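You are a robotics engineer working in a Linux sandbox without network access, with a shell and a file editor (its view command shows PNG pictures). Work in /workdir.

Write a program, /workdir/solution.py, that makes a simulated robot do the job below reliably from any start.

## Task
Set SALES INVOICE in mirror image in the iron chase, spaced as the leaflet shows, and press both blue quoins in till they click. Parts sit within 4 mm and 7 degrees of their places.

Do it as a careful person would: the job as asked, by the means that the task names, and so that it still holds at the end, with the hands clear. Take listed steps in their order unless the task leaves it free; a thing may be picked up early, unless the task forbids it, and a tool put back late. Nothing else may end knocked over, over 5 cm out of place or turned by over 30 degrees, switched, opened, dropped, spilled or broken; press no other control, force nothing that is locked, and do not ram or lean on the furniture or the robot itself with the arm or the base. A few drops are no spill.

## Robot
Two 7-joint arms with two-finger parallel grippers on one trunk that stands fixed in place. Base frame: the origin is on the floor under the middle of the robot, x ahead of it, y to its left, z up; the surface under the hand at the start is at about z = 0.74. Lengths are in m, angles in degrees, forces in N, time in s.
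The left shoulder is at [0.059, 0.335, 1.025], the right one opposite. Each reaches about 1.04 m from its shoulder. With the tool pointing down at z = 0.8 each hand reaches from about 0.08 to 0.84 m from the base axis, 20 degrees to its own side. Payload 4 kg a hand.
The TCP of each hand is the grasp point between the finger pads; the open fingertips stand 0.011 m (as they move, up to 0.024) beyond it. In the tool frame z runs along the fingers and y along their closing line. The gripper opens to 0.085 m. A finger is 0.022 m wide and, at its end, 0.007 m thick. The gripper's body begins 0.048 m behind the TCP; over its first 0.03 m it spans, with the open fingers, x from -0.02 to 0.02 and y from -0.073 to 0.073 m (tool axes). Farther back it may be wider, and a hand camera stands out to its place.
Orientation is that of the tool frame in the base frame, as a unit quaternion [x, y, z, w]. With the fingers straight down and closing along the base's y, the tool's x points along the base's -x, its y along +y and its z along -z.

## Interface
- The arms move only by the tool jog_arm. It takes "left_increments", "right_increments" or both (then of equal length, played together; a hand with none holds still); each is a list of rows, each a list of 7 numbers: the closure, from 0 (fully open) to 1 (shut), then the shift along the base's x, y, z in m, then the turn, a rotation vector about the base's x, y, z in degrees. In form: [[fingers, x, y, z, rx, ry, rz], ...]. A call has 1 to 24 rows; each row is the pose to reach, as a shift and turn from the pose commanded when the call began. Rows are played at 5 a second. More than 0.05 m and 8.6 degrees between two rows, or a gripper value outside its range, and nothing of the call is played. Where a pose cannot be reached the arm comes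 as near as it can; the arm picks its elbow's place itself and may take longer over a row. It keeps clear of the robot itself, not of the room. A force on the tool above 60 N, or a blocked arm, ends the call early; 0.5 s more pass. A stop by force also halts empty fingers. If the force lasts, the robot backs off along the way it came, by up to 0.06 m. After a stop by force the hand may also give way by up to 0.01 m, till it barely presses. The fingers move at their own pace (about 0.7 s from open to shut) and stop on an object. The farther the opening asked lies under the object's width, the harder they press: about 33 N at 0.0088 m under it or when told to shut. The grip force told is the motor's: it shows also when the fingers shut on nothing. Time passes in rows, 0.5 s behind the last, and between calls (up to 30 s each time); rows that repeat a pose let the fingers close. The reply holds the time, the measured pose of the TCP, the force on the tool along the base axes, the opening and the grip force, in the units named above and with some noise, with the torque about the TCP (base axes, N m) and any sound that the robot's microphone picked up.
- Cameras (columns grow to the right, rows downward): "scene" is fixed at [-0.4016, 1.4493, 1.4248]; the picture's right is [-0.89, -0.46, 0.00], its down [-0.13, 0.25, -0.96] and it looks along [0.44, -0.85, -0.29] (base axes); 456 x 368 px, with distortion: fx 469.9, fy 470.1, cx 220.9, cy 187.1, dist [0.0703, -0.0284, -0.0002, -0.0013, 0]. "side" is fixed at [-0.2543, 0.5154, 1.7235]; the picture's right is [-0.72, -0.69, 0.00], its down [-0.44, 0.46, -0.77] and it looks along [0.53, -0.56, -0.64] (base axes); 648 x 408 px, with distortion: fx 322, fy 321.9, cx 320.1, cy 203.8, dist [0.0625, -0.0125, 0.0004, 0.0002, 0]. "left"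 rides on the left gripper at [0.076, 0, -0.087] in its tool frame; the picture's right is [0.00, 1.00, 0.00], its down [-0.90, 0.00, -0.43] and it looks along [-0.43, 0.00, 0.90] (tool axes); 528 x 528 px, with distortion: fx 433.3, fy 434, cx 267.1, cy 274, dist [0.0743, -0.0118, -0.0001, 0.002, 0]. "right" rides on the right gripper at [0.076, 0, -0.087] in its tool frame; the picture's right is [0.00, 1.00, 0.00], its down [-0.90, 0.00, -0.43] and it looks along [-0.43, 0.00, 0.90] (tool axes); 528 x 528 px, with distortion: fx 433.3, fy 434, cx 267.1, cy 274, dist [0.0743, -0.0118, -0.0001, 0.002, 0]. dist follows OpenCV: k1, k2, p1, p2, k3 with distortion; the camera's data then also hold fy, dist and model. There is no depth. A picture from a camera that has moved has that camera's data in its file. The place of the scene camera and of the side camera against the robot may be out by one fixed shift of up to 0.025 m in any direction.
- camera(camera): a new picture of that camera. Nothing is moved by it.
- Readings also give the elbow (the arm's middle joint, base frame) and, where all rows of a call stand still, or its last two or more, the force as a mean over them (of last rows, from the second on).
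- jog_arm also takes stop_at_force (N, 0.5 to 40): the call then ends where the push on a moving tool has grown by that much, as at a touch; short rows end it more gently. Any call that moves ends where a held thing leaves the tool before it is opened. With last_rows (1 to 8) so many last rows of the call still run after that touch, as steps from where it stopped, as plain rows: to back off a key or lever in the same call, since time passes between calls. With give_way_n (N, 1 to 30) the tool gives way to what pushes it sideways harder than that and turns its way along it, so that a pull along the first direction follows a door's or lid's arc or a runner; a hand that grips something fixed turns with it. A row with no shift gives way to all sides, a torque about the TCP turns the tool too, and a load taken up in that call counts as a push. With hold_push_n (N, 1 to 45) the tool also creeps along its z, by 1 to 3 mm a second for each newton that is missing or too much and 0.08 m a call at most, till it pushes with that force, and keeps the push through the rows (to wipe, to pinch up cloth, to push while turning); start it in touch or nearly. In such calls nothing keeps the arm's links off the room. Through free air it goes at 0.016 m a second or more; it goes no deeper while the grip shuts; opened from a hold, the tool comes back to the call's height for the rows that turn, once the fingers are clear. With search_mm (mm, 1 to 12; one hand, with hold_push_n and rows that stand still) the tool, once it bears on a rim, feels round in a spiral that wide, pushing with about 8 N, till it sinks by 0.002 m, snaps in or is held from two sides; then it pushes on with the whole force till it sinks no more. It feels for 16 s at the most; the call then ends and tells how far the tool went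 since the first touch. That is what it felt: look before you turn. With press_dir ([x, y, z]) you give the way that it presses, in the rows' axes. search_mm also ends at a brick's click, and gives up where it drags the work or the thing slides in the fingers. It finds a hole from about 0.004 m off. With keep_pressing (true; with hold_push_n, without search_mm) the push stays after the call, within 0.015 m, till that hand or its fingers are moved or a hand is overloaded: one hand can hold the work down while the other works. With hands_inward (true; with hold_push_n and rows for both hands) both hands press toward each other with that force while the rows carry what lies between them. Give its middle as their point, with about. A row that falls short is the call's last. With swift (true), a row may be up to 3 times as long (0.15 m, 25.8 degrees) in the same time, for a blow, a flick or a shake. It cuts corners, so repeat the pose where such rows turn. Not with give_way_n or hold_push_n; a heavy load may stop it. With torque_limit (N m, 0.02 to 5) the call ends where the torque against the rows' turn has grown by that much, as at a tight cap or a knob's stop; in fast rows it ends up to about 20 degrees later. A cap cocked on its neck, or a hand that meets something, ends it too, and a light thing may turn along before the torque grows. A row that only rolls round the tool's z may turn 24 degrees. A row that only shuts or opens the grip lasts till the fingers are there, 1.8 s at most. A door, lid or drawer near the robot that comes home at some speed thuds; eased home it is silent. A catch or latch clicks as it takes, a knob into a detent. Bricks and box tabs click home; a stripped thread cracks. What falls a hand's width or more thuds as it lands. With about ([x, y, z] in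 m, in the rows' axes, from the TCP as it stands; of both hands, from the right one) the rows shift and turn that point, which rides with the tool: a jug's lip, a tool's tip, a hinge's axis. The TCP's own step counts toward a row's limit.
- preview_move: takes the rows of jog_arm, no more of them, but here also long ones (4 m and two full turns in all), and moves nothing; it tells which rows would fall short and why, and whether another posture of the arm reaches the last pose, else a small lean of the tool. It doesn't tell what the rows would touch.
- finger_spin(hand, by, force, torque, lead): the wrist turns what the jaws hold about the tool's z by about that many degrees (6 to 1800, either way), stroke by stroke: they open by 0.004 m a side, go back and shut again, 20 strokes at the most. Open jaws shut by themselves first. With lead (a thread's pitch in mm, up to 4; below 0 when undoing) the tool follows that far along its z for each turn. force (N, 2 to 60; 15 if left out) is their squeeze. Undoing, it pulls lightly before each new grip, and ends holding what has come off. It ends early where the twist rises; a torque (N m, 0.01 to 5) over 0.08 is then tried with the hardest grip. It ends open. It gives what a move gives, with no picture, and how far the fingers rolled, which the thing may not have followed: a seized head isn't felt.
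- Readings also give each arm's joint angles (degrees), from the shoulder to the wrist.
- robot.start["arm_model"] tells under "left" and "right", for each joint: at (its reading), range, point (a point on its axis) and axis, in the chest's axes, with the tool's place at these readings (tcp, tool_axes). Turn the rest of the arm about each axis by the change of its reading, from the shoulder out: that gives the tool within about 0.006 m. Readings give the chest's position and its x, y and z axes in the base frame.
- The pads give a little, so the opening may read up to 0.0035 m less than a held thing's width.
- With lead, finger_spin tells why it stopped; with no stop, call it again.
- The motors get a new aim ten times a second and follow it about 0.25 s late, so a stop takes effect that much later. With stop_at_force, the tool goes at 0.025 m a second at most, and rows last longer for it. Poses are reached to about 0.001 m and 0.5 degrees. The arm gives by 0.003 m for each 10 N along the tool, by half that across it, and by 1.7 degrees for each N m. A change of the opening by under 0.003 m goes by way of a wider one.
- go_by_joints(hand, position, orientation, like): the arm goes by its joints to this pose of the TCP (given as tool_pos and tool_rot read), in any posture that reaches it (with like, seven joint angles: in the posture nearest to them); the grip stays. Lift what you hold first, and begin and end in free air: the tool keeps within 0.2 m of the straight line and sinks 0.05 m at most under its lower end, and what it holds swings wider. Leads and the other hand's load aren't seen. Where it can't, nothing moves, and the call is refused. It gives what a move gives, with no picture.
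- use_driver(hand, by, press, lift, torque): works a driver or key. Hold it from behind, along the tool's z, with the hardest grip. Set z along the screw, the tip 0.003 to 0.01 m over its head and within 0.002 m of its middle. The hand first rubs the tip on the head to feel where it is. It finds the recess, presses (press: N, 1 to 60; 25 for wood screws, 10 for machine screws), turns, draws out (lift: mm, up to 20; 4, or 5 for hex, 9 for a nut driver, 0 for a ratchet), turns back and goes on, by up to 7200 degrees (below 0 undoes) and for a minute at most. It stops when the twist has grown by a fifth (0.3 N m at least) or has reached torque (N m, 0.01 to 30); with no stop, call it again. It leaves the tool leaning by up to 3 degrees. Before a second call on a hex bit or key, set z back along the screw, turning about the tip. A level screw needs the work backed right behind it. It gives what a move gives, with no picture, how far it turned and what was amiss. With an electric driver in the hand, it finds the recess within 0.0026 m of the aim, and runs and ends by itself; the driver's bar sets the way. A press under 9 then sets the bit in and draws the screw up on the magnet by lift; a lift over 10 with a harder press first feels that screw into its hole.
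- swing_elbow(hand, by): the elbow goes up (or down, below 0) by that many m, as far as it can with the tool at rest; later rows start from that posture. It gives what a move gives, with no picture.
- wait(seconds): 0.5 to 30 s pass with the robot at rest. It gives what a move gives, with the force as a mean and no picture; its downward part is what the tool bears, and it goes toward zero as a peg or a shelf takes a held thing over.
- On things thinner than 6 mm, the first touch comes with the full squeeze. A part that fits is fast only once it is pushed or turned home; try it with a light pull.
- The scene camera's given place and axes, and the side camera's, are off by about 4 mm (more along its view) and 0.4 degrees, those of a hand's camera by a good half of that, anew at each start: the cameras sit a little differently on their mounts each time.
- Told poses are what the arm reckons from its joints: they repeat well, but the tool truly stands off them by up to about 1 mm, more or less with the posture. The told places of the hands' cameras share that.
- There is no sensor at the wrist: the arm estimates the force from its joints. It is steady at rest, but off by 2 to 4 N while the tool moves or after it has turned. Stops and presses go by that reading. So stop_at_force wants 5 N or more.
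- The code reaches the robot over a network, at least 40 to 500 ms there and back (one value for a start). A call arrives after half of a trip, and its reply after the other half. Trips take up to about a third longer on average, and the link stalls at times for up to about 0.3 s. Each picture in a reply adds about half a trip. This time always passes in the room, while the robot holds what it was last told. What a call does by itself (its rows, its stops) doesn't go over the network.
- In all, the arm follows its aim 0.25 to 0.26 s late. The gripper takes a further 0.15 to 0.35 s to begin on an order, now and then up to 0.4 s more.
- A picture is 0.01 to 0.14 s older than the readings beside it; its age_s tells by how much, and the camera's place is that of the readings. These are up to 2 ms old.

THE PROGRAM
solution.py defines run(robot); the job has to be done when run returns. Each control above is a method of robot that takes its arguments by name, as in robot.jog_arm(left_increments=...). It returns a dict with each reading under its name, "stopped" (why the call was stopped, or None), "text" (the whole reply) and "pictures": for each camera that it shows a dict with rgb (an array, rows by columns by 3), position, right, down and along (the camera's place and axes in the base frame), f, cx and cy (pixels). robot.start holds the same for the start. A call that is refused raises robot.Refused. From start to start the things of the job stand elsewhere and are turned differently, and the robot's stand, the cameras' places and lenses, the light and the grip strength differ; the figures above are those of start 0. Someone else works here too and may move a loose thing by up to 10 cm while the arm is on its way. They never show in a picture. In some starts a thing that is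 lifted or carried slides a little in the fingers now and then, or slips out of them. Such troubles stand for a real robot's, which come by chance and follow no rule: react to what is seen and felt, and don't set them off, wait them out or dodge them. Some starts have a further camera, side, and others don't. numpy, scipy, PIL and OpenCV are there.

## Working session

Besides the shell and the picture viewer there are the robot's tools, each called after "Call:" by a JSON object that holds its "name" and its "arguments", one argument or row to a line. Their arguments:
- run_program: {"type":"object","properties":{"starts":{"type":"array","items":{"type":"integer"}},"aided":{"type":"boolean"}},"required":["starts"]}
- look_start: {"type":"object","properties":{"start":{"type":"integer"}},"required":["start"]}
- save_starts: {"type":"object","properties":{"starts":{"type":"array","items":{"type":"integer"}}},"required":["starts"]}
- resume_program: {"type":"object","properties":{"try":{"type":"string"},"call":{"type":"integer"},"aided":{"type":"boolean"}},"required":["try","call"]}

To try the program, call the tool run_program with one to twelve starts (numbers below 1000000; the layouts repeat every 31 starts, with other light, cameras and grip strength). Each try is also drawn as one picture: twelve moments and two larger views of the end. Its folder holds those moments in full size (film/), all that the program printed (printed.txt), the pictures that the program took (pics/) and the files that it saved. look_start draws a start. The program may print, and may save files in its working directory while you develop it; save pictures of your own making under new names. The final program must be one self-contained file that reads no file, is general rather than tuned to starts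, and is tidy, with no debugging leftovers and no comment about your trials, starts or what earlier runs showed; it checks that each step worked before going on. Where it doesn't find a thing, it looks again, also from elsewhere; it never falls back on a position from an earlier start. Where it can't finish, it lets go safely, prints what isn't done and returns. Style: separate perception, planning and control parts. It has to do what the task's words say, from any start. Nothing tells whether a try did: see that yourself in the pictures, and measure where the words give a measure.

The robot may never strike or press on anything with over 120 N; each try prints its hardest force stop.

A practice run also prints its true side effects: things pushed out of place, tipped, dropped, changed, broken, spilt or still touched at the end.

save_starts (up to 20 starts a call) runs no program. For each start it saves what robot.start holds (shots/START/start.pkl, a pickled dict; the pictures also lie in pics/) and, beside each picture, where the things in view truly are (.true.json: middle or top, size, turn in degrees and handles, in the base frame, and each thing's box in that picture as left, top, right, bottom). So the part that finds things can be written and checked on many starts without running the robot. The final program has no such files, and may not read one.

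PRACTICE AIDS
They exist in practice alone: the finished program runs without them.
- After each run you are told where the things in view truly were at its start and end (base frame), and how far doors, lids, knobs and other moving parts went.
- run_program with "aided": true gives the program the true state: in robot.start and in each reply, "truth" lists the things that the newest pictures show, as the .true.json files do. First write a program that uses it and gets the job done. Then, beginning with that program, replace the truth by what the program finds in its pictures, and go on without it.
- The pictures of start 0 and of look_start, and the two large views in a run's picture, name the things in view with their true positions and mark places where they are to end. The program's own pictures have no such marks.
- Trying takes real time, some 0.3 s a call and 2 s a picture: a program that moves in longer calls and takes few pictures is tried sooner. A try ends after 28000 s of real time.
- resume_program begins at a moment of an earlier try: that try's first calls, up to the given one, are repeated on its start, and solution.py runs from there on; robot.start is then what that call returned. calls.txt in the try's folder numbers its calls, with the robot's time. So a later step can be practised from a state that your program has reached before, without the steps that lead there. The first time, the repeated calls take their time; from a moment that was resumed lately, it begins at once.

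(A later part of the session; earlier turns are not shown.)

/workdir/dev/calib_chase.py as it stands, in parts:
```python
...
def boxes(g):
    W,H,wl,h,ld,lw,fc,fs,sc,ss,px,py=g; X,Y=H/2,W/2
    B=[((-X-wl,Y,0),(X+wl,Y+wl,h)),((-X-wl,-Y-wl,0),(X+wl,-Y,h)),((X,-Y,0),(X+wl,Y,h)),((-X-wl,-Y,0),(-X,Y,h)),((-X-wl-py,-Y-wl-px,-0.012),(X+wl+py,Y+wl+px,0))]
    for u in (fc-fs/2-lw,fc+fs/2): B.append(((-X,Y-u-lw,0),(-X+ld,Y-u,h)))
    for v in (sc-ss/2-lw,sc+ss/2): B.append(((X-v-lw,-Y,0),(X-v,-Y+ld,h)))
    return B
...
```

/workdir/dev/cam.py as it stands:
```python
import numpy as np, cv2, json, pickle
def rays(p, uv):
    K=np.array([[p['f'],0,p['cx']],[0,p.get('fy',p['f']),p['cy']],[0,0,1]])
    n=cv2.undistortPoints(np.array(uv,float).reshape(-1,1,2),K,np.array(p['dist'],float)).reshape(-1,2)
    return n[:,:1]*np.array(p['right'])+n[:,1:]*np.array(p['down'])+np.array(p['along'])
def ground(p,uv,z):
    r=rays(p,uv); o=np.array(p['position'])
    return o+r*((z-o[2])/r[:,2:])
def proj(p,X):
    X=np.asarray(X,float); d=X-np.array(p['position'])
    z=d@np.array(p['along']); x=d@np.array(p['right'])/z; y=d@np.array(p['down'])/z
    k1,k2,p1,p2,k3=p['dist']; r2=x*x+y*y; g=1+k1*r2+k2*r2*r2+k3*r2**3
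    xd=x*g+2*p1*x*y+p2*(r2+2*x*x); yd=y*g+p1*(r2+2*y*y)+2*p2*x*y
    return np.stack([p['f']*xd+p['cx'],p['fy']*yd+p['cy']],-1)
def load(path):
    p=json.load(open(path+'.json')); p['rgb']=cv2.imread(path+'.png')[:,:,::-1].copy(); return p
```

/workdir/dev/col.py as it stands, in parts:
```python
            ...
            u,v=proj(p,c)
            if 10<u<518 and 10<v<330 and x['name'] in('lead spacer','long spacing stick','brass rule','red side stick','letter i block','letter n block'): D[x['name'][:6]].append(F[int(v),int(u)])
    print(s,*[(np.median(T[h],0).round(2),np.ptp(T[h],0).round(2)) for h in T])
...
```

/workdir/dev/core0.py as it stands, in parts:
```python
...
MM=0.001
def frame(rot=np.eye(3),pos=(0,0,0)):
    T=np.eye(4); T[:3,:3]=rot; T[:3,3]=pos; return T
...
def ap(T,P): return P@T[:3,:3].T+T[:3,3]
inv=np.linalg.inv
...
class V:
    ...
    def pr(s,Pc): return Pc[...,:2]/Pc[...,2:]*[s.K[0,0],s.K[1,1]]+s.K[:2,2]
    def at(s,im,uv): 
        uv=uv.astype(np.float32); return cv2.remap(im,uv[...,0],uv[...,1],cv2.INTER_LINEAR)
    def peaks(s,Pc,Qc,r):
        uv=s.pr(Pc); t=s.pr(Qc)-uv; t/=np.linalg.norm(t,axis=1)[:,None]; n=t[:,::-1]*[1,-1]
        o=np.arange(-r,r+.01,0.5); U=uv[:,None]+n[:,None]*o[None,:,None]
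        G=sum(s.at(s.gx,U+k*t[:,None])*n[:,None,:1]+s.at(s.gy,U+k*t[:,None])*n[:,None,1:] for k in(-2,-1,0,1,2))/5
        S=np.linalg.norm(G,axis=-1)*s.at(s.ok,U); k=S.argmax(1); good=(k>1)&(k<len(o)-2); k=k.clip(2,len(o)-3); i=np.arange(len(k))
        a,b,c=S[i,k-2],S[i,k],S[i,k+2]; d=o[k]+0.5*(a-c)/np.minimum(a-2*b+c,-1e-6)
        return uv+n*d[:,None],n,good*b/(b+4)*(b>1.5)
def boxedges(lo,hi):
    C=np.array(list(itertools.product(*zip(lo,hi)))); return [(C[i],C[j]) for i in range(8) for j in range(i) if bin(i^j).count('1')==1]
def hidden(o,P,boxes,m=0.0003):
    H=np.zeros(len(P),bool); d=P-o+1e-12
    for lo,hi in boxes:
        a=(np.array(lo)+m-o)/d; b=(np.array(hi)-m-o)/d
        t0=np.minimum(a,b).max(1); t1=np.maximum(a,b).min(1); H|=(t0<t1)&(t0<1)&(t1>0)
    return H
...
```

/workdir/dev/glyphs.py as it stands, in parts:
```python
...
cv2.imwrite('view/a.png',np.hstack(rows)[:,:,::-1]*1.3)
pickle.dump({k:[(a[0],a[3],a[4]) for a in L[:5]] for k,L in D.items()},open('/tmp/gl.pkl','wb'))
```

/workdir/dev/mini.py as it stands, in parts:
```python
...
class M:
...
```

View /workdir/view/a.png

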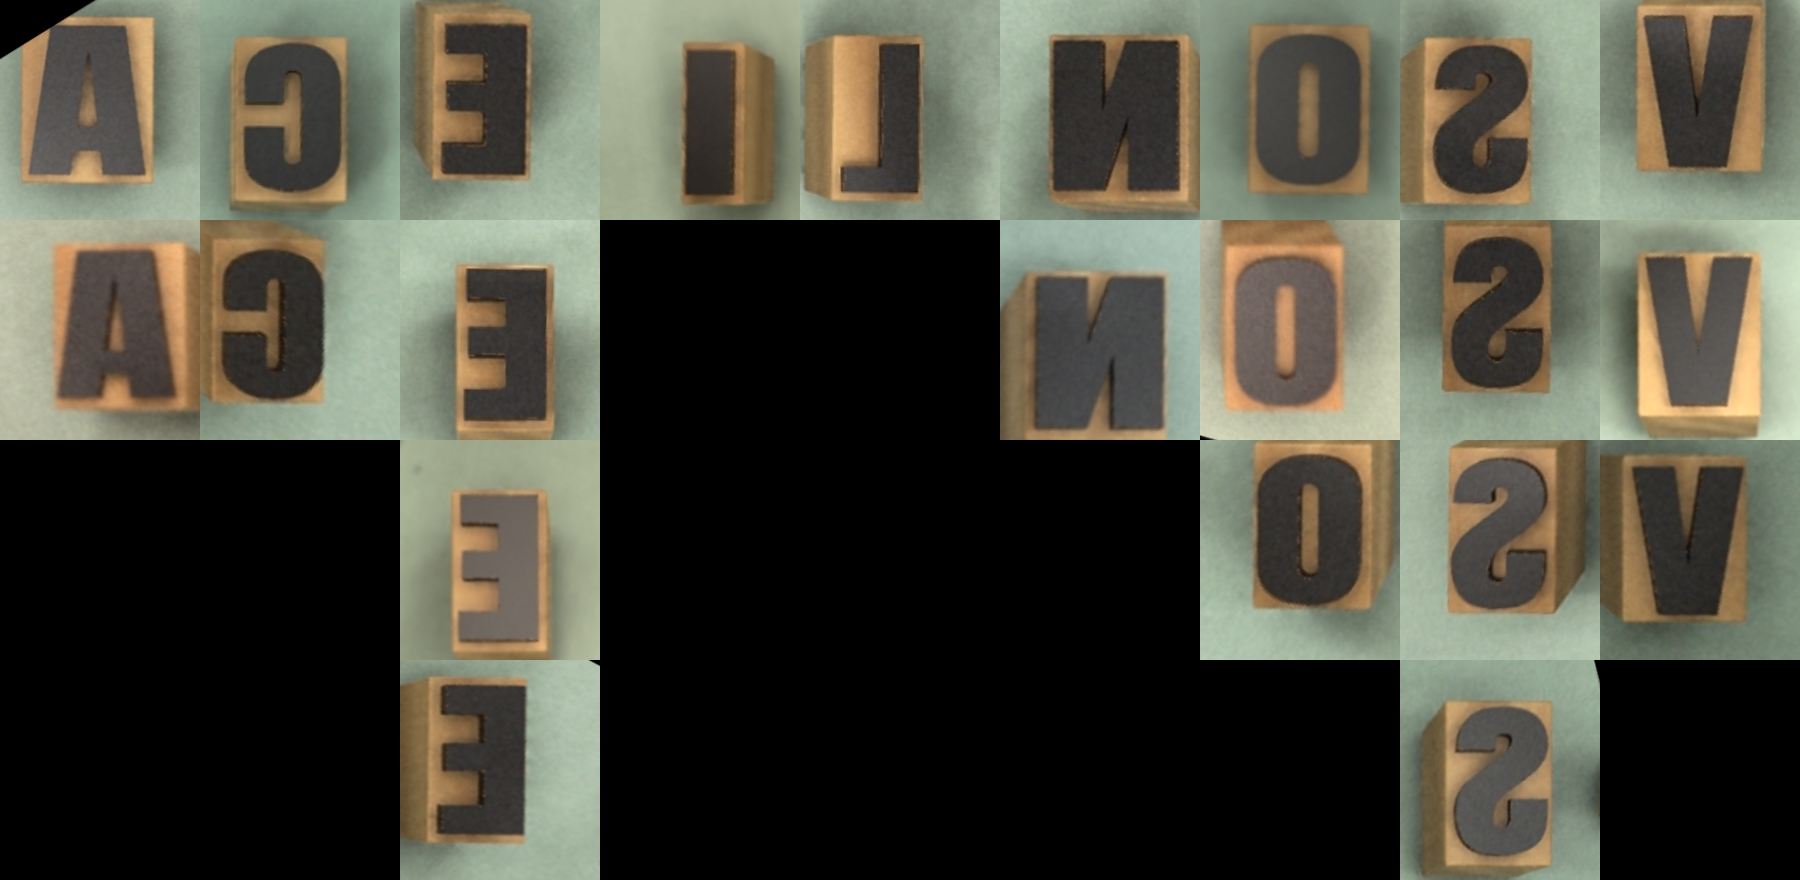

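```bash
cd /workdir; sed -i 's/^G=\[\[(V(P3.*$/G=[]/; s/,25)\])$/,25),np.repeat(x[4:].reshape(-1,6).mean(0)*1000,400)])/; $d' dev/calib_fing.py; python3 dev/calib_fing.py | tail -4
cat > dev/glyphs2.py <<'E'
import sys; sys.path.insert(0,'dev')
from core0 import *
from scipy import ndimage as ni
from scipy.optimize import least_squares
D=pickle.load(open('/tmp/gl.pkl','rb'))
A,B=np.meshgrid(np.arange(-220,220)+.5,-(np.arange(-220,220)+.5))
out={}; ims=[]
for k,L in sorted(D.items()):
    acc=[]
    for j,(dist,v,T) in enumerate(L):
        for it in range(3):
            im=v.at(v.rgb,v.pr(ap(inv(v.T)@T,np.stack([A,B,0*A],-1)*0.0001)))
            f=cv2.GaussianBlur(im[...,0]+0.6*(im[...,0]-im[...,2]),(0,0),1.5); c=f[100:340,150:290]
            lo=np.percentile(c,25); hi=np.percentile(c,93); m=f<lo+0.36*(hi-lo)
            m=ni.binary_opening(m,iterations=4,structure=np.ones((3,3))); lab,n=ni.label(m); m=lab==1+np.argmax(ni.sum(m,lab,range(1,n+1)))
            T=T@frame(pos=((A[m].min()+A[m].max())/2*1e-4,(B[m].min()+B[m].max())/2*1e-4,0))
        ang=np.degrees(np.arccos((v.T[2,3]-T[2,3])/dist))
        print(k,round(ang),np.ptp(A[m])+1,np.ptp(B[m])+1,end=' | '); acc.append(cv2.GaussianBlur(m*1.0,(0,0),1.5)); L[j]=(dist,v,T)
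    print()
    m=(np.mean(acc,0)>0.5).astype('uint8'); cs,_=cv2.findContours(m,cv2.RETR_LIST,cv2.CHAIN_APPROX_NONE)
    cs=[cv2.approxPolyDP(c,2.2 if k in 'cos' else 4,True)[:,0] for c in sorted(cs,key=len,reverse=True) if len(c)>50]
    out[k]=[np.round((c-219.5)*[1,-1]+0.49*np.sign((c-219.5)*[1,-1])).astype(int) for c in cs]
    i=np.zeros((440,440),'uint8'); cv2.fillPoly(i,cs,255); ims.append(i[50:390:2,70:370:2])
cv2.imwrite('view/a.png',np.hstack(ims))
for k,cs in out.items(): print(k,' / '.join(' '.join(f'{a},{b}' for a,b in c) for c in cs))
Wd=dict(a=27,c=23,e=20,i=13,l=18,n=28,o=24,s=22,v=26)
for k,L in sorted(D.items()):
  for dist,v,T in L:
    x=np.array([0,0,0,0,Wd[k],34,1.3])*MM
    def pts(x):
        b=((-x[4]/2+x[0],-x[5]/2+x[1],-0.0233),(x[4]/2+x[0],x[5]/2+x[1],-x[6])); E=np.array(boxedges(*b)); s=np.linspace(.15,.85,12)[None,:,None]
        return (E[:,:1]+(E[:,1:]-E[:,:1])*s).reshape(-1,3),np.repeat(E[:,1]-E[:,0],12,0),b
    Ac=inv(v.T)@T
    for r in (2.5,2,1.5):
        P,Tn,b=pts(x); q,n,w=v.peaks(ap(Ac,P),ap(Ac,P+Tn*.01),r); w*=~hidden(inv(Ac)[:3,3],P,[b])
        x=least_squares(lambda x:np.r_[((v.pr(ap(Ac,pts(x)[0]))-q)*n).sum(1)*w,np.repeat(x[:4]*1000,4)],x,loss='soft_l1',f_scale=.2,x_scale=MM).x
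    print(k,(x/MM).round(1)[[0,1,4,5,6]],end=' ')
  print()
E
python3 dev/glyphs2.py
```

```text
2.5 0.01919343450772945 [ 7.15  0.56 -0.42  1.72]
[[-0.81  0.44  0.24 -0.    0.   -0.  ]
 [-2.4   0.04  1.07 -0.01 -0.01 -0.03]
 [-0.27  1.78  0.4   0.    0.01 -0.01]] [-0.    0.05  0.    0.    0.    0.  ] [1.02 0.96 1.71 0.01 0.01 0.03] [2.4  1.94 4.21 0.02 0.04 0.08]
a 1 435.0 418.0 | a 28 218.0 286.0 | 
c 15 192.0 296.0 | c 39 201.0 296.0 | 
e 22 168.0 300.0 | e 22 164.0 302.0 | e 21 430.0 440.0 | e 33 176.0 298.0 | 
i 22 99.0 290.0 | 
l 22 158.0 300.0 | 
n 22 246.0 295.0 | n 29 250.0 293.0 | 
o 3 208.0 298.0 | o 24 201.0 298.0 | o 30 207.0 297.0 | 
s 22 184.0 293.0 | s 22 181.0 297.0 | s 30 191.0 300.0 | s 23 186.0 296.0 | 
v 22 206.0 295.0 | v 20 206.0 294.0 | v 23 212.0 292.0 | 
a -79,146 -94,42 -82,33 -10,81 -16,32 -4,26 -1,36 10,-42 -6,-48 -13,-42 -13,-29 -25,-25 -36,-108 -24,-115 -14,-101 11,-104 19,-113 25,-142 34,-147 113,-144 115,-121 92,26 84,38 79,94 65,106 34,107 69,127 69,144 20,149 / 77,-32 86,-84 74,-94 64,-79
c -13,148 -54,139 -83,120 -94,100 -97,49 -94,34 -89,29 -21,30 -17,35 -12,80 -1,90 11,85 15,70 17,24 12,-81 3,-89 -7,-89 -14,-83 -17,-26 -23,-20 -45,-18 -96,-20 -98,-81 -95,-97 -86,-115 -60,-135 -31,-145 19,-147 51,-139 67,-130 85,-112 93,-96 98,-66 97,78 84,112 63,133 27,146
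e -75,148 -77,94 -13,90 -3,83 1,68 -5,39 -75,30 -75,-18 -64,-24 -26,-23 -5,-29 -3,-81 -15,-90 -80,-90 -86,-102 -84,-143 -75,-149 80,-147 81,145
i -39,145 -44,141 -49,-136 -23,-145 38,-142 47,-134 46,138 38,144
l 56,119 -2,121 -19,116 -23,-111 -34,-124 -93,-129 -94,-173 -1,-179 57,-176 62,9
n -116,145 -122,125 -120,-144 -27,-144 1,-69 17,-47 25,-60 30,-144 117,-142 124,-3 121,143 27,144 2,89 1,71 -17,54 -25,67 -31,144
o -33,147 -58,140 -78,128 -92,111 -99,94 -102,48 -101,-86 -97,-100 -85,-120 -58,-139 -20,-148 32,-147 55,-140 78,-125 88,-113 98,-91 102,-53 102,86 96,107 86,123 60,141 21,148 / -7,93 11,90 17,84 21,70 20,-64 16,-79 6,-86 -12,-82 -20,-70 -22,-60 -21,64 -17,83
s 30,147 -18,147 -45,140 -61,131 -74,117 -86,90 -88,68 -85,64 -14,62 -8,88 -1,93 9,91 17,82 12,65 -77,-12 -91,-41 -92,-80 -82,-114 -63,-135 -29,-147 18,-147 52,-138 75,-121 89,-92 91,-41 86,-36 21,-35 15,-41 15,-68 11,-84 -8,-88 -15,-80 -15,-57 -4,-37 72,25 85,43 92,62 91,93 80,119 63,135
v -102,145 -96,80 -57,-141 -31,-147 52,-145 104,142 32,143 9,19 -3,-1 -12,24 -32,144
a [  -0.    -0.    28.1 -452.3    5. ] a [-0.3  0.  26.6 33.   1.4] 
c [ 0.1  0.  22.3 33.4  2. ] c [ 0.8 -0.3 22.9 33.   3.1] 
e [-0.1 -0.1 19.2 33.9  3.3] e [-0.   0.  19.8 33.3  3. ] e [-0.   0.1 21.6 34.1  0.8] e [ 0.4  0.  19.7 33.6  2.3] 
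i [-0.   0.2 12.  32.9  2.7] 
l [-0.2 -0.  17.5 33.4  2. ] 
n [-0.   0.1 28.1 33.8  3.3] n [ 0.3  0.1 27.8 34.3  2.4] 
o [-0.   0.  24.6 34.4  3.2] o [-0.  -0.6 23.9 33.5  2.7] o [-0.1 -0.  23.6 33.3  3.2] 
s [ 0.2 -0.  21.8 33.6  2.4] s [ 0.1 -0.1 21.7 33.7  2.2] s [-0.2  0.  21.6 33.5  1.9] s [ 0.2  0.1 21.5 33.3  1.7] 
v [-0.2  0.  25.1 33.8  2.5] v [-0.8 -0.  26.4 33.1  1.9] v [ 0.2  0.1 25.1 33.4  2.4] 
```

View /workdir/view/a.png

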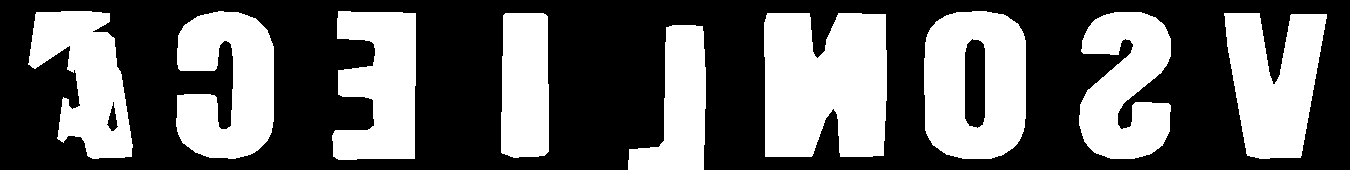

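```bash
cd /workdir
python3 - <<'E'
import sys; sys.path.insert(0,'dev')
from cam import *
def tri(L):
    A=0;b=0
    for n,uv in L:
        p=load(f'runs/002_start0/pics/{n}_right'); r=rays(p,[np.array(uv)/1.1])[0]; r/=np.linalg.norm(r); M=np.eye(3)-np.outer(r,r); A=A+M; b=b+M@p['position']
    return np.linalg.solve(A,b)
a=tri([('008',(1186-1160,149)),('011',(104,679-580))]); b=tri([('011',(391,948-580)),('023',(391,1325-1160)),('013',(752-580,948-580))]); c=tri([('023',(404,1590-1160)),('021',(760-580,1590-1160)),('008',(1381-1160,497))])
print(a,b,c,np.degrees(np.arctan2(c[2]-b[2],c[0]-b[0])),np.degrees(np.arctan2(c[2]-a[2],c[0]-a[0])))
p=load('runs/002_start0/pics/023_right'); r=rays(p,[np.array([404,1655-1160])/1.1])[0]; d=(c-b); n=np.cross(d,[0,1,0]); o=np.array(p['position']); print(o+r*((c-o)@n)/(r@n))
p=load('shots/2/pics/000_scene'); q=load('shots/1/pics/000_scene')
cv2.imwrite('view/a.png',np.hstack([cv2.resize(p['rgb'][70:270,40:320,::-1],None,fx=2.5,fy=2.5),cv2.resize(q['rgb'][40:240,20:240,::-1],None,fx=2.5,fy=2.5)]))
E
cat > src/a_geometry.py <<'E'
"""Sets the heading SALES INVOICE in the chase as the leaflet shows, and locks it with the two quoins.

Sections: geometry, catalogue (what the things look like and where they belong), perception,
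planning, control, and the job itself. Poses are 4 x 4 matrices in the base frame, lengths are in m.
"""
import itertools
from dataclasses import dataclass, field, replace

import cv2
import numpy as np
from numpy.linalg import inv, norm
from scipy.spatial.transform import Rotation

# ======================================================================================================
# Geometry
# ======================================================================================================

MM = 0.001
X, Y, Z = np.eye(3)
CUBE = np.array(list(itertools.product((-1.0, 1.0), repeat=3)))
CUBE_EDGES = np.array([(i, j) for i in range(8) for j in range(i) if i ^ j in (1, 2, 4)])


def frame(position=(0, 0, 0), axes=np.eye(3)):
    pose = np.eye(4)
    pose[:3, :3], pose[:3, 3] = axes, position
    return pose


def turn(axis, degrees):
    return frame(axes=Rotation.from_rotvec(np.radians(degrees) * np.asarray(axis, float)).as_matrix())


def shifted(pose, shift):
    return frame(pose[:3, 3] + shift, pose[:3, :3])


def twisted(pose, twist):
    """The pose moved by a shift and a rotation vector, both in its own axes."""
    return pose @ frame(twist[:3], Rotation.from_rotvec(twist[3:]).as_matrix())


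def transform(pose, points):
    return np.asarray(points) @ pose[:3, :3].T + pose[:3, 3]


def unit(vectors):
    return vectors / np.maximum(norm(vectors, axis=-1, keepdims=True), 1e-12)


def distance(a, b):
    return norm(a[:3, 3] - b[:3, 3])


def rotation_between(a, b):
    """Rotation vector, in degrees about the base axes, that takes pose a to pose b."""
    return np.degrees(Rotation.from_matrix(b[:3, :3] @ a[:3, :3].T).as_rotvec())


def signed_angle(a, b, axis):
    return np.degrees(np.arctan2(np.cross(a, b) @ axis, a @ b))


def wrapped(degrees):
    return (degrees + 180) % 360 - 180


class Boxes:
    """A set of oriented boxes."""

    def __init__(self, poses=(), halves=()):
        self.poses = np.reshape(poses, (-1, 4, 4))
        self.halves = np.reshape(halves, (-1, 3))

    @classmethod
    def from_mm(cls, *ranges):
        """Boxes along the axes, each given as (x0, x1, y0, y1, z0, z1) in mm."""
        spans = np.reshape(ranges, (-1, 3, 2)) * MM
        return cls([frame(middle) for middle in spans.mean(2)], np.ptp(spans, axis=2) / 2)

    def __len__(self):
        return len(self.poses)

    def __getitem__(self, index):
        return Boxes(self.poses[index], self.halves[index])

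    def __add__(self, other):
        return Boxes(np.concatenate([self.poses, other.poses]), np.concatenate([self.halves, other.halves]))

    def at(self, pose):
        return Boxes(pose @ self.poses, self.halves)

    def grown(self, margin):
        return Boxes(self.poses, self.halves + margin)

    def corners(self):
        return (CUBE * self.halves[:, None]) @ self.poses[:, :3, :3].swapaxes(1, 2) + self.poses[:, None, :3, 3]

    def edges(self):
        return self.corners()[:, CUBE_EDGES].reshape(-1, 2, 3)

    def extents(self):
        return np.einsum("nij,nj->ni", abs(self.poses[:, :3, :3]), self.halves)

    def gap(self, other, enough=0.03):
        """Least separation from the other boxes (below 0 where they overlap), capped at `enough`."""
        apart = self.poses[:, None, :3, 3] - other.poses[None, :, :3, 3]
        i, j = np.nonzero((abs(apart) - self.extents()[:, None] - other.extents()[None]).max(2) < enough)
        if not len(i):
            return enough
        a, b = self.poses[i, :3, :3], other.poses[j, :3, :3]
        rows_a, rows_b = a.swapaxes(1, 2), b.swapaxes(1, 2)
        axes = np.concatenate([rows_a, rows_b, np.cross(rows_a[:, :, None], rows_b[:, None]).reshape(-1, 9, 3)], 1)
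        lengths = norm(axes, axis=2)
        gaps = (abs(axes @ apart[i, j, :, None]) - abs(axes @ a) @ self.halves[i, :, None]
                - abs(axes @ b) @ other.halves[j, :, None])[..., 0]
        return min(enough, np.where(lengths > 1e-3, gaps / np.maximum(lengths, 1e-3), -np.inf).max(1).min())

    def hit(self, origin, rays):
        """For each ray from the origin, the multiple of it at which it first meets a box (inf if never)."""
        first = np.full(len(rays), np.inf)
        for pose, half in zip(self.poses, self.halves):
            start, along = ((origin - pose[:3, 3]) @ pose[:3, :3])[:, None], pose[:3, :3].T @ rays.T + 1e-12
            a, b = (-half[:, None] - start) / along, (half[:, None] - start) / along
            enter, leave = np.minimum(a, b).max(0), np.maximum(a, b).min(0)
            first = np.where((enter < leave) & (leave > 0), np.minimum(first, enter), first)
        return first


def joined(box_sets):
    return sum(box_sets, Boxes())


class Outline:
    """Points along straight edges, with the edges' directions."""

    def __init__(self, segments, spacing):
        counts = np.maximum(1, np.round(norm(segments[:, 1] - segments[:, 0], axis=1) / spacing)).astype(int)
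        share = np.concatenate([np.arange(1, n + 1) / (n + 1) for n in counts])[:, None]
        start, end = np.repeat(segments, counts, 0).swapaxes(0, 1)
        self.points, self.tangents = start + share * (end - start), unit(end - start)


E
cat > src/b_catalogue.py <<'E'
# ======================================================================================================
# Catalogue: the gripper, the parts, the chase and the leaflet's layout
# ======================================================================================================

TABLE_Z = 0.74
TABLE, GREY, WARM, RED, BLUE, UNSEEN = range(6)      # colour classes; WARM is wood and brass

FULL_OPENING = 0.0853
PAD_HALF_WIDTH = 0.011
TOOL_DOWN = turn(Y, 180)
CAMERA_MOUNT = frame((0.076, 0, -0.087)) @ turn(Y, -25.46) @ turn(Z, 90)


def fingertip_reach(opening):
    """How far the fingertips stand beyond the TCP: they swing forward as they close."""
    return np.sqrt(0.0575 ** 2 - (opening / 2 - 0.0055) ** 2) - 0.0330


def finger_boxes(opening):
    """Pad, backing bar, knuckle and links of both fingers, in the tool frame."""
    y, tip = opening / 2 / MM, fingertip_reach(opening) / MM
    return Boxes.from_mm(*[(-x, x, side * y, side * (y + thick), tip - back, tip - front)
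                           for x, thick, front, back in ((11, 6.6, 0, 38), (7.5, 13, 6, 40),
                                                         (14, 27, 38, 56), (20, 42, 54, 80))
                           for side in (-1, 1)])


def hand_boxes(opening):
    """Fingers, gripper body, wrist and cameras, in the tool frame."""
    return finger_boxes(opening) + Boxes.from_mm((-20, 20, -75, 75, -90, -52), (-46, 46, -46, 46, -310, -72),
                                                 (40, 105, -28, 28, -135, -76), (40, 90, -46, 46, -175, -135))


def open_finger_edges():
    """The edges of the open pads that the hand's camera sees against the table."""
    y, tip = FULL_OPENING / 2 / MM, fingertip_reach(FULL_OPENING) / MM
    inner, outer = y - 0.42, y + 7.15
    edges = np.array([((-9.3, inner, tip - 5), (-9.3, inner, tip - 30)), ((-6, inner, tip), (6, inner, tip)),
                      ((11, outer, tip - 3), (11, outer, tip - 12)), ((11, outer, tip - 18), (11, outer, tip - 32))]
                     + 3 * [((10.44, inner + 1, tip - 0.56), (10.44, outer - 1, tip - 0.56))])
    return np.concatenate([edges, edges * (1, -1, 1)]) * MM


# Outlines of the mirrored type faces as x,y in 0.1 mm; a slash begins a counter.
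GLYPHS = {
    "A": "-76,149 76,149 116,-149 36,-149 27,-98 -25,-98 -33,-149 -116,-149 / 0,100 17,-50 -17,-50",
    "C": "-13,150 -54,141 -83,121 -96,95 -98,29 -17,29 -13,80 -1,91 11,85 16,70 14,-78 3,-89 -12,-85 -17,-20 "
         "-98,-20 -98,-85 -86,-117 -60,-137 -25,-149 19,-149 51,-141 85,-113 99,-66 99,78 84,114 63,135 27,148",
    "E": "-77,149 83,149 83,-149 -83,-149 -83,-92 1,-92 1,-22 -74,-22 -74,34 1,34 1,92 -77,92",
    "I": "-51,149 51,149 51,-149 -51,-149",
    "L": "-1,149 78,149 78,-149 -78,-149 -78,-100 -1,-100",
    "N": "-124,149 -25,149 -17,10 23,149 124,149 124,-149 26,-149 23,-10 -22,-149 -124,-149",
    "O": "-27,149 -59,141 -86,121 -102,86 -102,-86 -86,-121 -59,-141 -27,-149 27,-149 59,-141 86,-121 102,-86 "
         "102,86 86,121 59,141 27,149 / 0,92 15,85 20,70 20,-66 15,-81 0,-88 -15,-81 -20,-66 -20,70 -15,85",
    "S": "30,149 -18,149 -45,142 -74,119 -86,90 -88,63 -12,62 -8,88 1,94 17,84 14,65 -77,-10 -92,-41 -93,-80 "
         "-83,-115 -63,-137 -29,-149 18,-149 52,-140 76,-122 90,-92 92,-35 15,-35 12,-84 -8,-89 -16,-80 -16,-57 "
         "-4,-37 72,24 93,62 92,93 81,120 63,137",
    "V": "-108,149 -30,149 0,-55 30,149 108,149 55,-149 -55,-149",
}
LETTER_WIDTHS = dict(A=26.8, C=23.1, E=20.0, I=13.3, L=18.4, N=28.3, O=24.1, S=22.1, V=25.7)
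TYPE_HEIGHT = 0.0233


class Kind:
    """One sort of part. Its frame lies in its middle: x across it, y along it (to a letter's head), z up."""

    def __init__(self, name, colour, size_mm, shoulder_mm=None, crest_mm=None, glyph=None, flips=()):
        self.name, self.colour, self.size = name, colour, np.array(size_mm) * MM
        self.symmetries = [np.eye(4)] + [turn(axis, 180) for axis in flips]
        x, y, z = np.array(size_mm) / 2
        shoulder = shoulder_mm - z if shoulder_mm else z
        self.bounds = Boxes.from_mm((-x, x, -y, y, -z, z))
        self.body = self.shape = Boxes.from_mm((-x, x, -y, y, -z, shoulder))
        if crest_mm:
            across, along = np.array(crest_mm) / 2
            self.shape = self.body + Boxes.from_mm((-across, across, -along, along, shoulder, z))
        self.loops = [np.array([point.split(",") for point in loop.split()], float) * 0.1 * MM
                      for loop in glyph.split("/")] if glyph else []
        faces = [np.column_stack([loop, np.full(len(loop), z * MM)]) for loop in self.loops]
        edges = self.body.edges()
        if colour == BLUE:                           # a quoin is bevelled below, so only its top edges show
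            edges = edges[(edges[:, :, 2] > 0).all(1)]
        self.outline = Outline(np.concatenate([edges] + [np.stack([f, np.roll(f, 1, 0)], 1) for f in faces]), 1.5 * MM)
        self.face = np.zeros((256, 256), np.uint8)
        cv2.fillPoly(self.face, [np.round(loop / (0.2 * MM) + 128).astype(np.int32) for loop in self.loops], 1)

    def inked(self, points):
        """Whether the type face covers these points (x, y in the part's frame)."""
        column, row = np.clip(np.round(points[:, :2] / (0.2 * MM) + 128), 0, 255).astype(int).T
        return self.face[row, column] > 0


LETTERS = {name: Kind("letter " + name, WARM, (width, 33.8, TYPE_HEIGHT / MM), 21.0, glyph=GLYPHS[name],
                      flips=[Z] if name in "IO" else []) for name, width in LETTER_WIDTHS.items()}
SPACER = Kind("lead spacer", GREY, (19.4, 33.8, 18.7), flips=[X, Y, Z])
STICK = Kind("long spacing stick", WARM, (17, 149, 18.7), flips=[X, Y, Z])
SIDE_STICK = Kind("red side stick", RED, (17, 116, 18.7), flips=[X, Y, Z])
RULE = Kind("brass rule", WARM, (13, 149, TYPE_HEIGHT / MM), 18.7, (3, 149), flips=[Z])
LONG_QUOIN = Kind("long quoin", BLUE, (18, 90, 22.5), 20, (10, 10), flips=[Z])
SHORT_QUOIN = Kind("short quoin", BLUE, (18, 60, 22.5), 20, (10, 10), flips=[Z])
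QUOINS = (LONG_QUOIN, SHORT_QUOIN)

# The chase's frame lies on its floor in the red-marked inner corner: x to the right, y to the head.
CHASE_WIDTH, CHASE_DEPTH = 186.4, 135.7
CHASE_WALLS = Boxes.from_mm((-20, 0, -CHASE_DEPTH - 20, 20, 0, 15),
                            (CHASE_WIDTH, CHASE_WIDTH + 20, -CHASE_DEPTH - 20, 20, 0, 15),
                            (0, CHASE_WIDTH, 0, 20, 0, 15), (0, CHASE_WIDTH, -CHASE_DEPTH - 20, -CHASE_DEPTH, 0, 15))
CHASE_LUGS = Boxes.from_mm(*[(x, x + 8, -CHASE_DEPTH, 12 - CHASE_DEPTH, 0, 15) for x in (21.3, 121.3)],
                           *[(CHASE_WIDTH - 12, CHASE_WIDTH, y - 8, y, 0, 15) for y in (-19.6, -89.6)])
CHASE_PLATE = Boxes.from_mm((-46, CHASE_WIDTH + 46, -CHASE_DEPTH - 27, 27, -12, 0))
CHASE_CLAMPS = Boxes.from_mm(*[(x, x + 22, -CHASE_DEPTH / 2 - 12, -CHASE_DEPTH / 2 + 12, 0, 11)
                               for x in (-42, CHASE_WIDTH + 20)])
CHASE_SHAPE = CHASE_WALLS + CHASE_LUGS + CHASE_PLATE + CHASE_CLAMPS
CHASE_OUTLINE = Outline((CHASE_WALLS + CHASE_LUGS + CHASE_PLATE).edges(), 3 * MM)
CHASE_MIDDLE = np.array([CHASE_WIDTH / 2, -CHASE_DEPTH / 2, 0]) * MM
CHASE_FLOOR_Z = TABLE_Z + 0.012

# The leaflet's frame lies in the middle of its foot edge, x away from the robot; it leans back on a wedge.
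LEAFLET_SHAPE = (Boxes.from_mm((0, 300, -212, 212, -6, 2)).at(turn(Y, -55))
                 + Boxes.from_mm((60, 190, -212, 212, 0, 80)))


@dataclass(eq=False)
class Slot:
    """A part's place in the chase's frame, and the way it is slid there (none for a quoin)."""
    kind: Kind
    pose: np.ndarray
    inward: np.ndarray


def leaflet_layout():
    """The places of all parts in the leaflet's order, packed into the marked corner."""
    slots, head = [], 0.0

    def add(kind, x, y, yaw=0):
        inward = np.zeros(3) if kind in QUOINS else Y - X
        slots.append(Slot(kind, frame((x, y, kind.size[2] / 2)) @ turn(Z, yaw), inward))

    def mirrored(word):
        return [LETTERS[name] for name in reversed(word)]

    for line in ([STICK], [SPACER, *mirrored("SALES"), SPACER], [RULE], mirrored("INVOICE"), [STICK]):
        left, crosswise = 0.0, len(line) == 1
        for kind in line:
            width, depth = kind.size[1::-1] if crosswise else kind.size[:2]
            add(kind, left + width / 2, head - depth / 2, 90 * crosswise)
            left += width
        head -= depth
    add(SIDE_STICK, STICK.size[1] + SIDE_STICK.size[0] / 2, -SIDE_STICK.size[1] / 2)
    lugs = CHASE_LUGS.poses[:, :3, 3]
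    add(LONG_QUOIN, lugs[:2, 0].mean(), (9.7 - CHASE_DEPTH) * MM, 90)
    add(SHORT_QUOIN, (CHASE_WIDTH - 9.7) * MM, lugs[2:, 1].mean())
    return slots


E
```

```text
[ 0.81664675 -0.26594184  0.74325278] [ 0.88084974 -0.12134505  0.86362004] [ 0.94425042 -0.11610098  0.97741397] 60.87548523413455 61.412290597202606
[ 0.95929834 -0.11639668  1.00442255]
```

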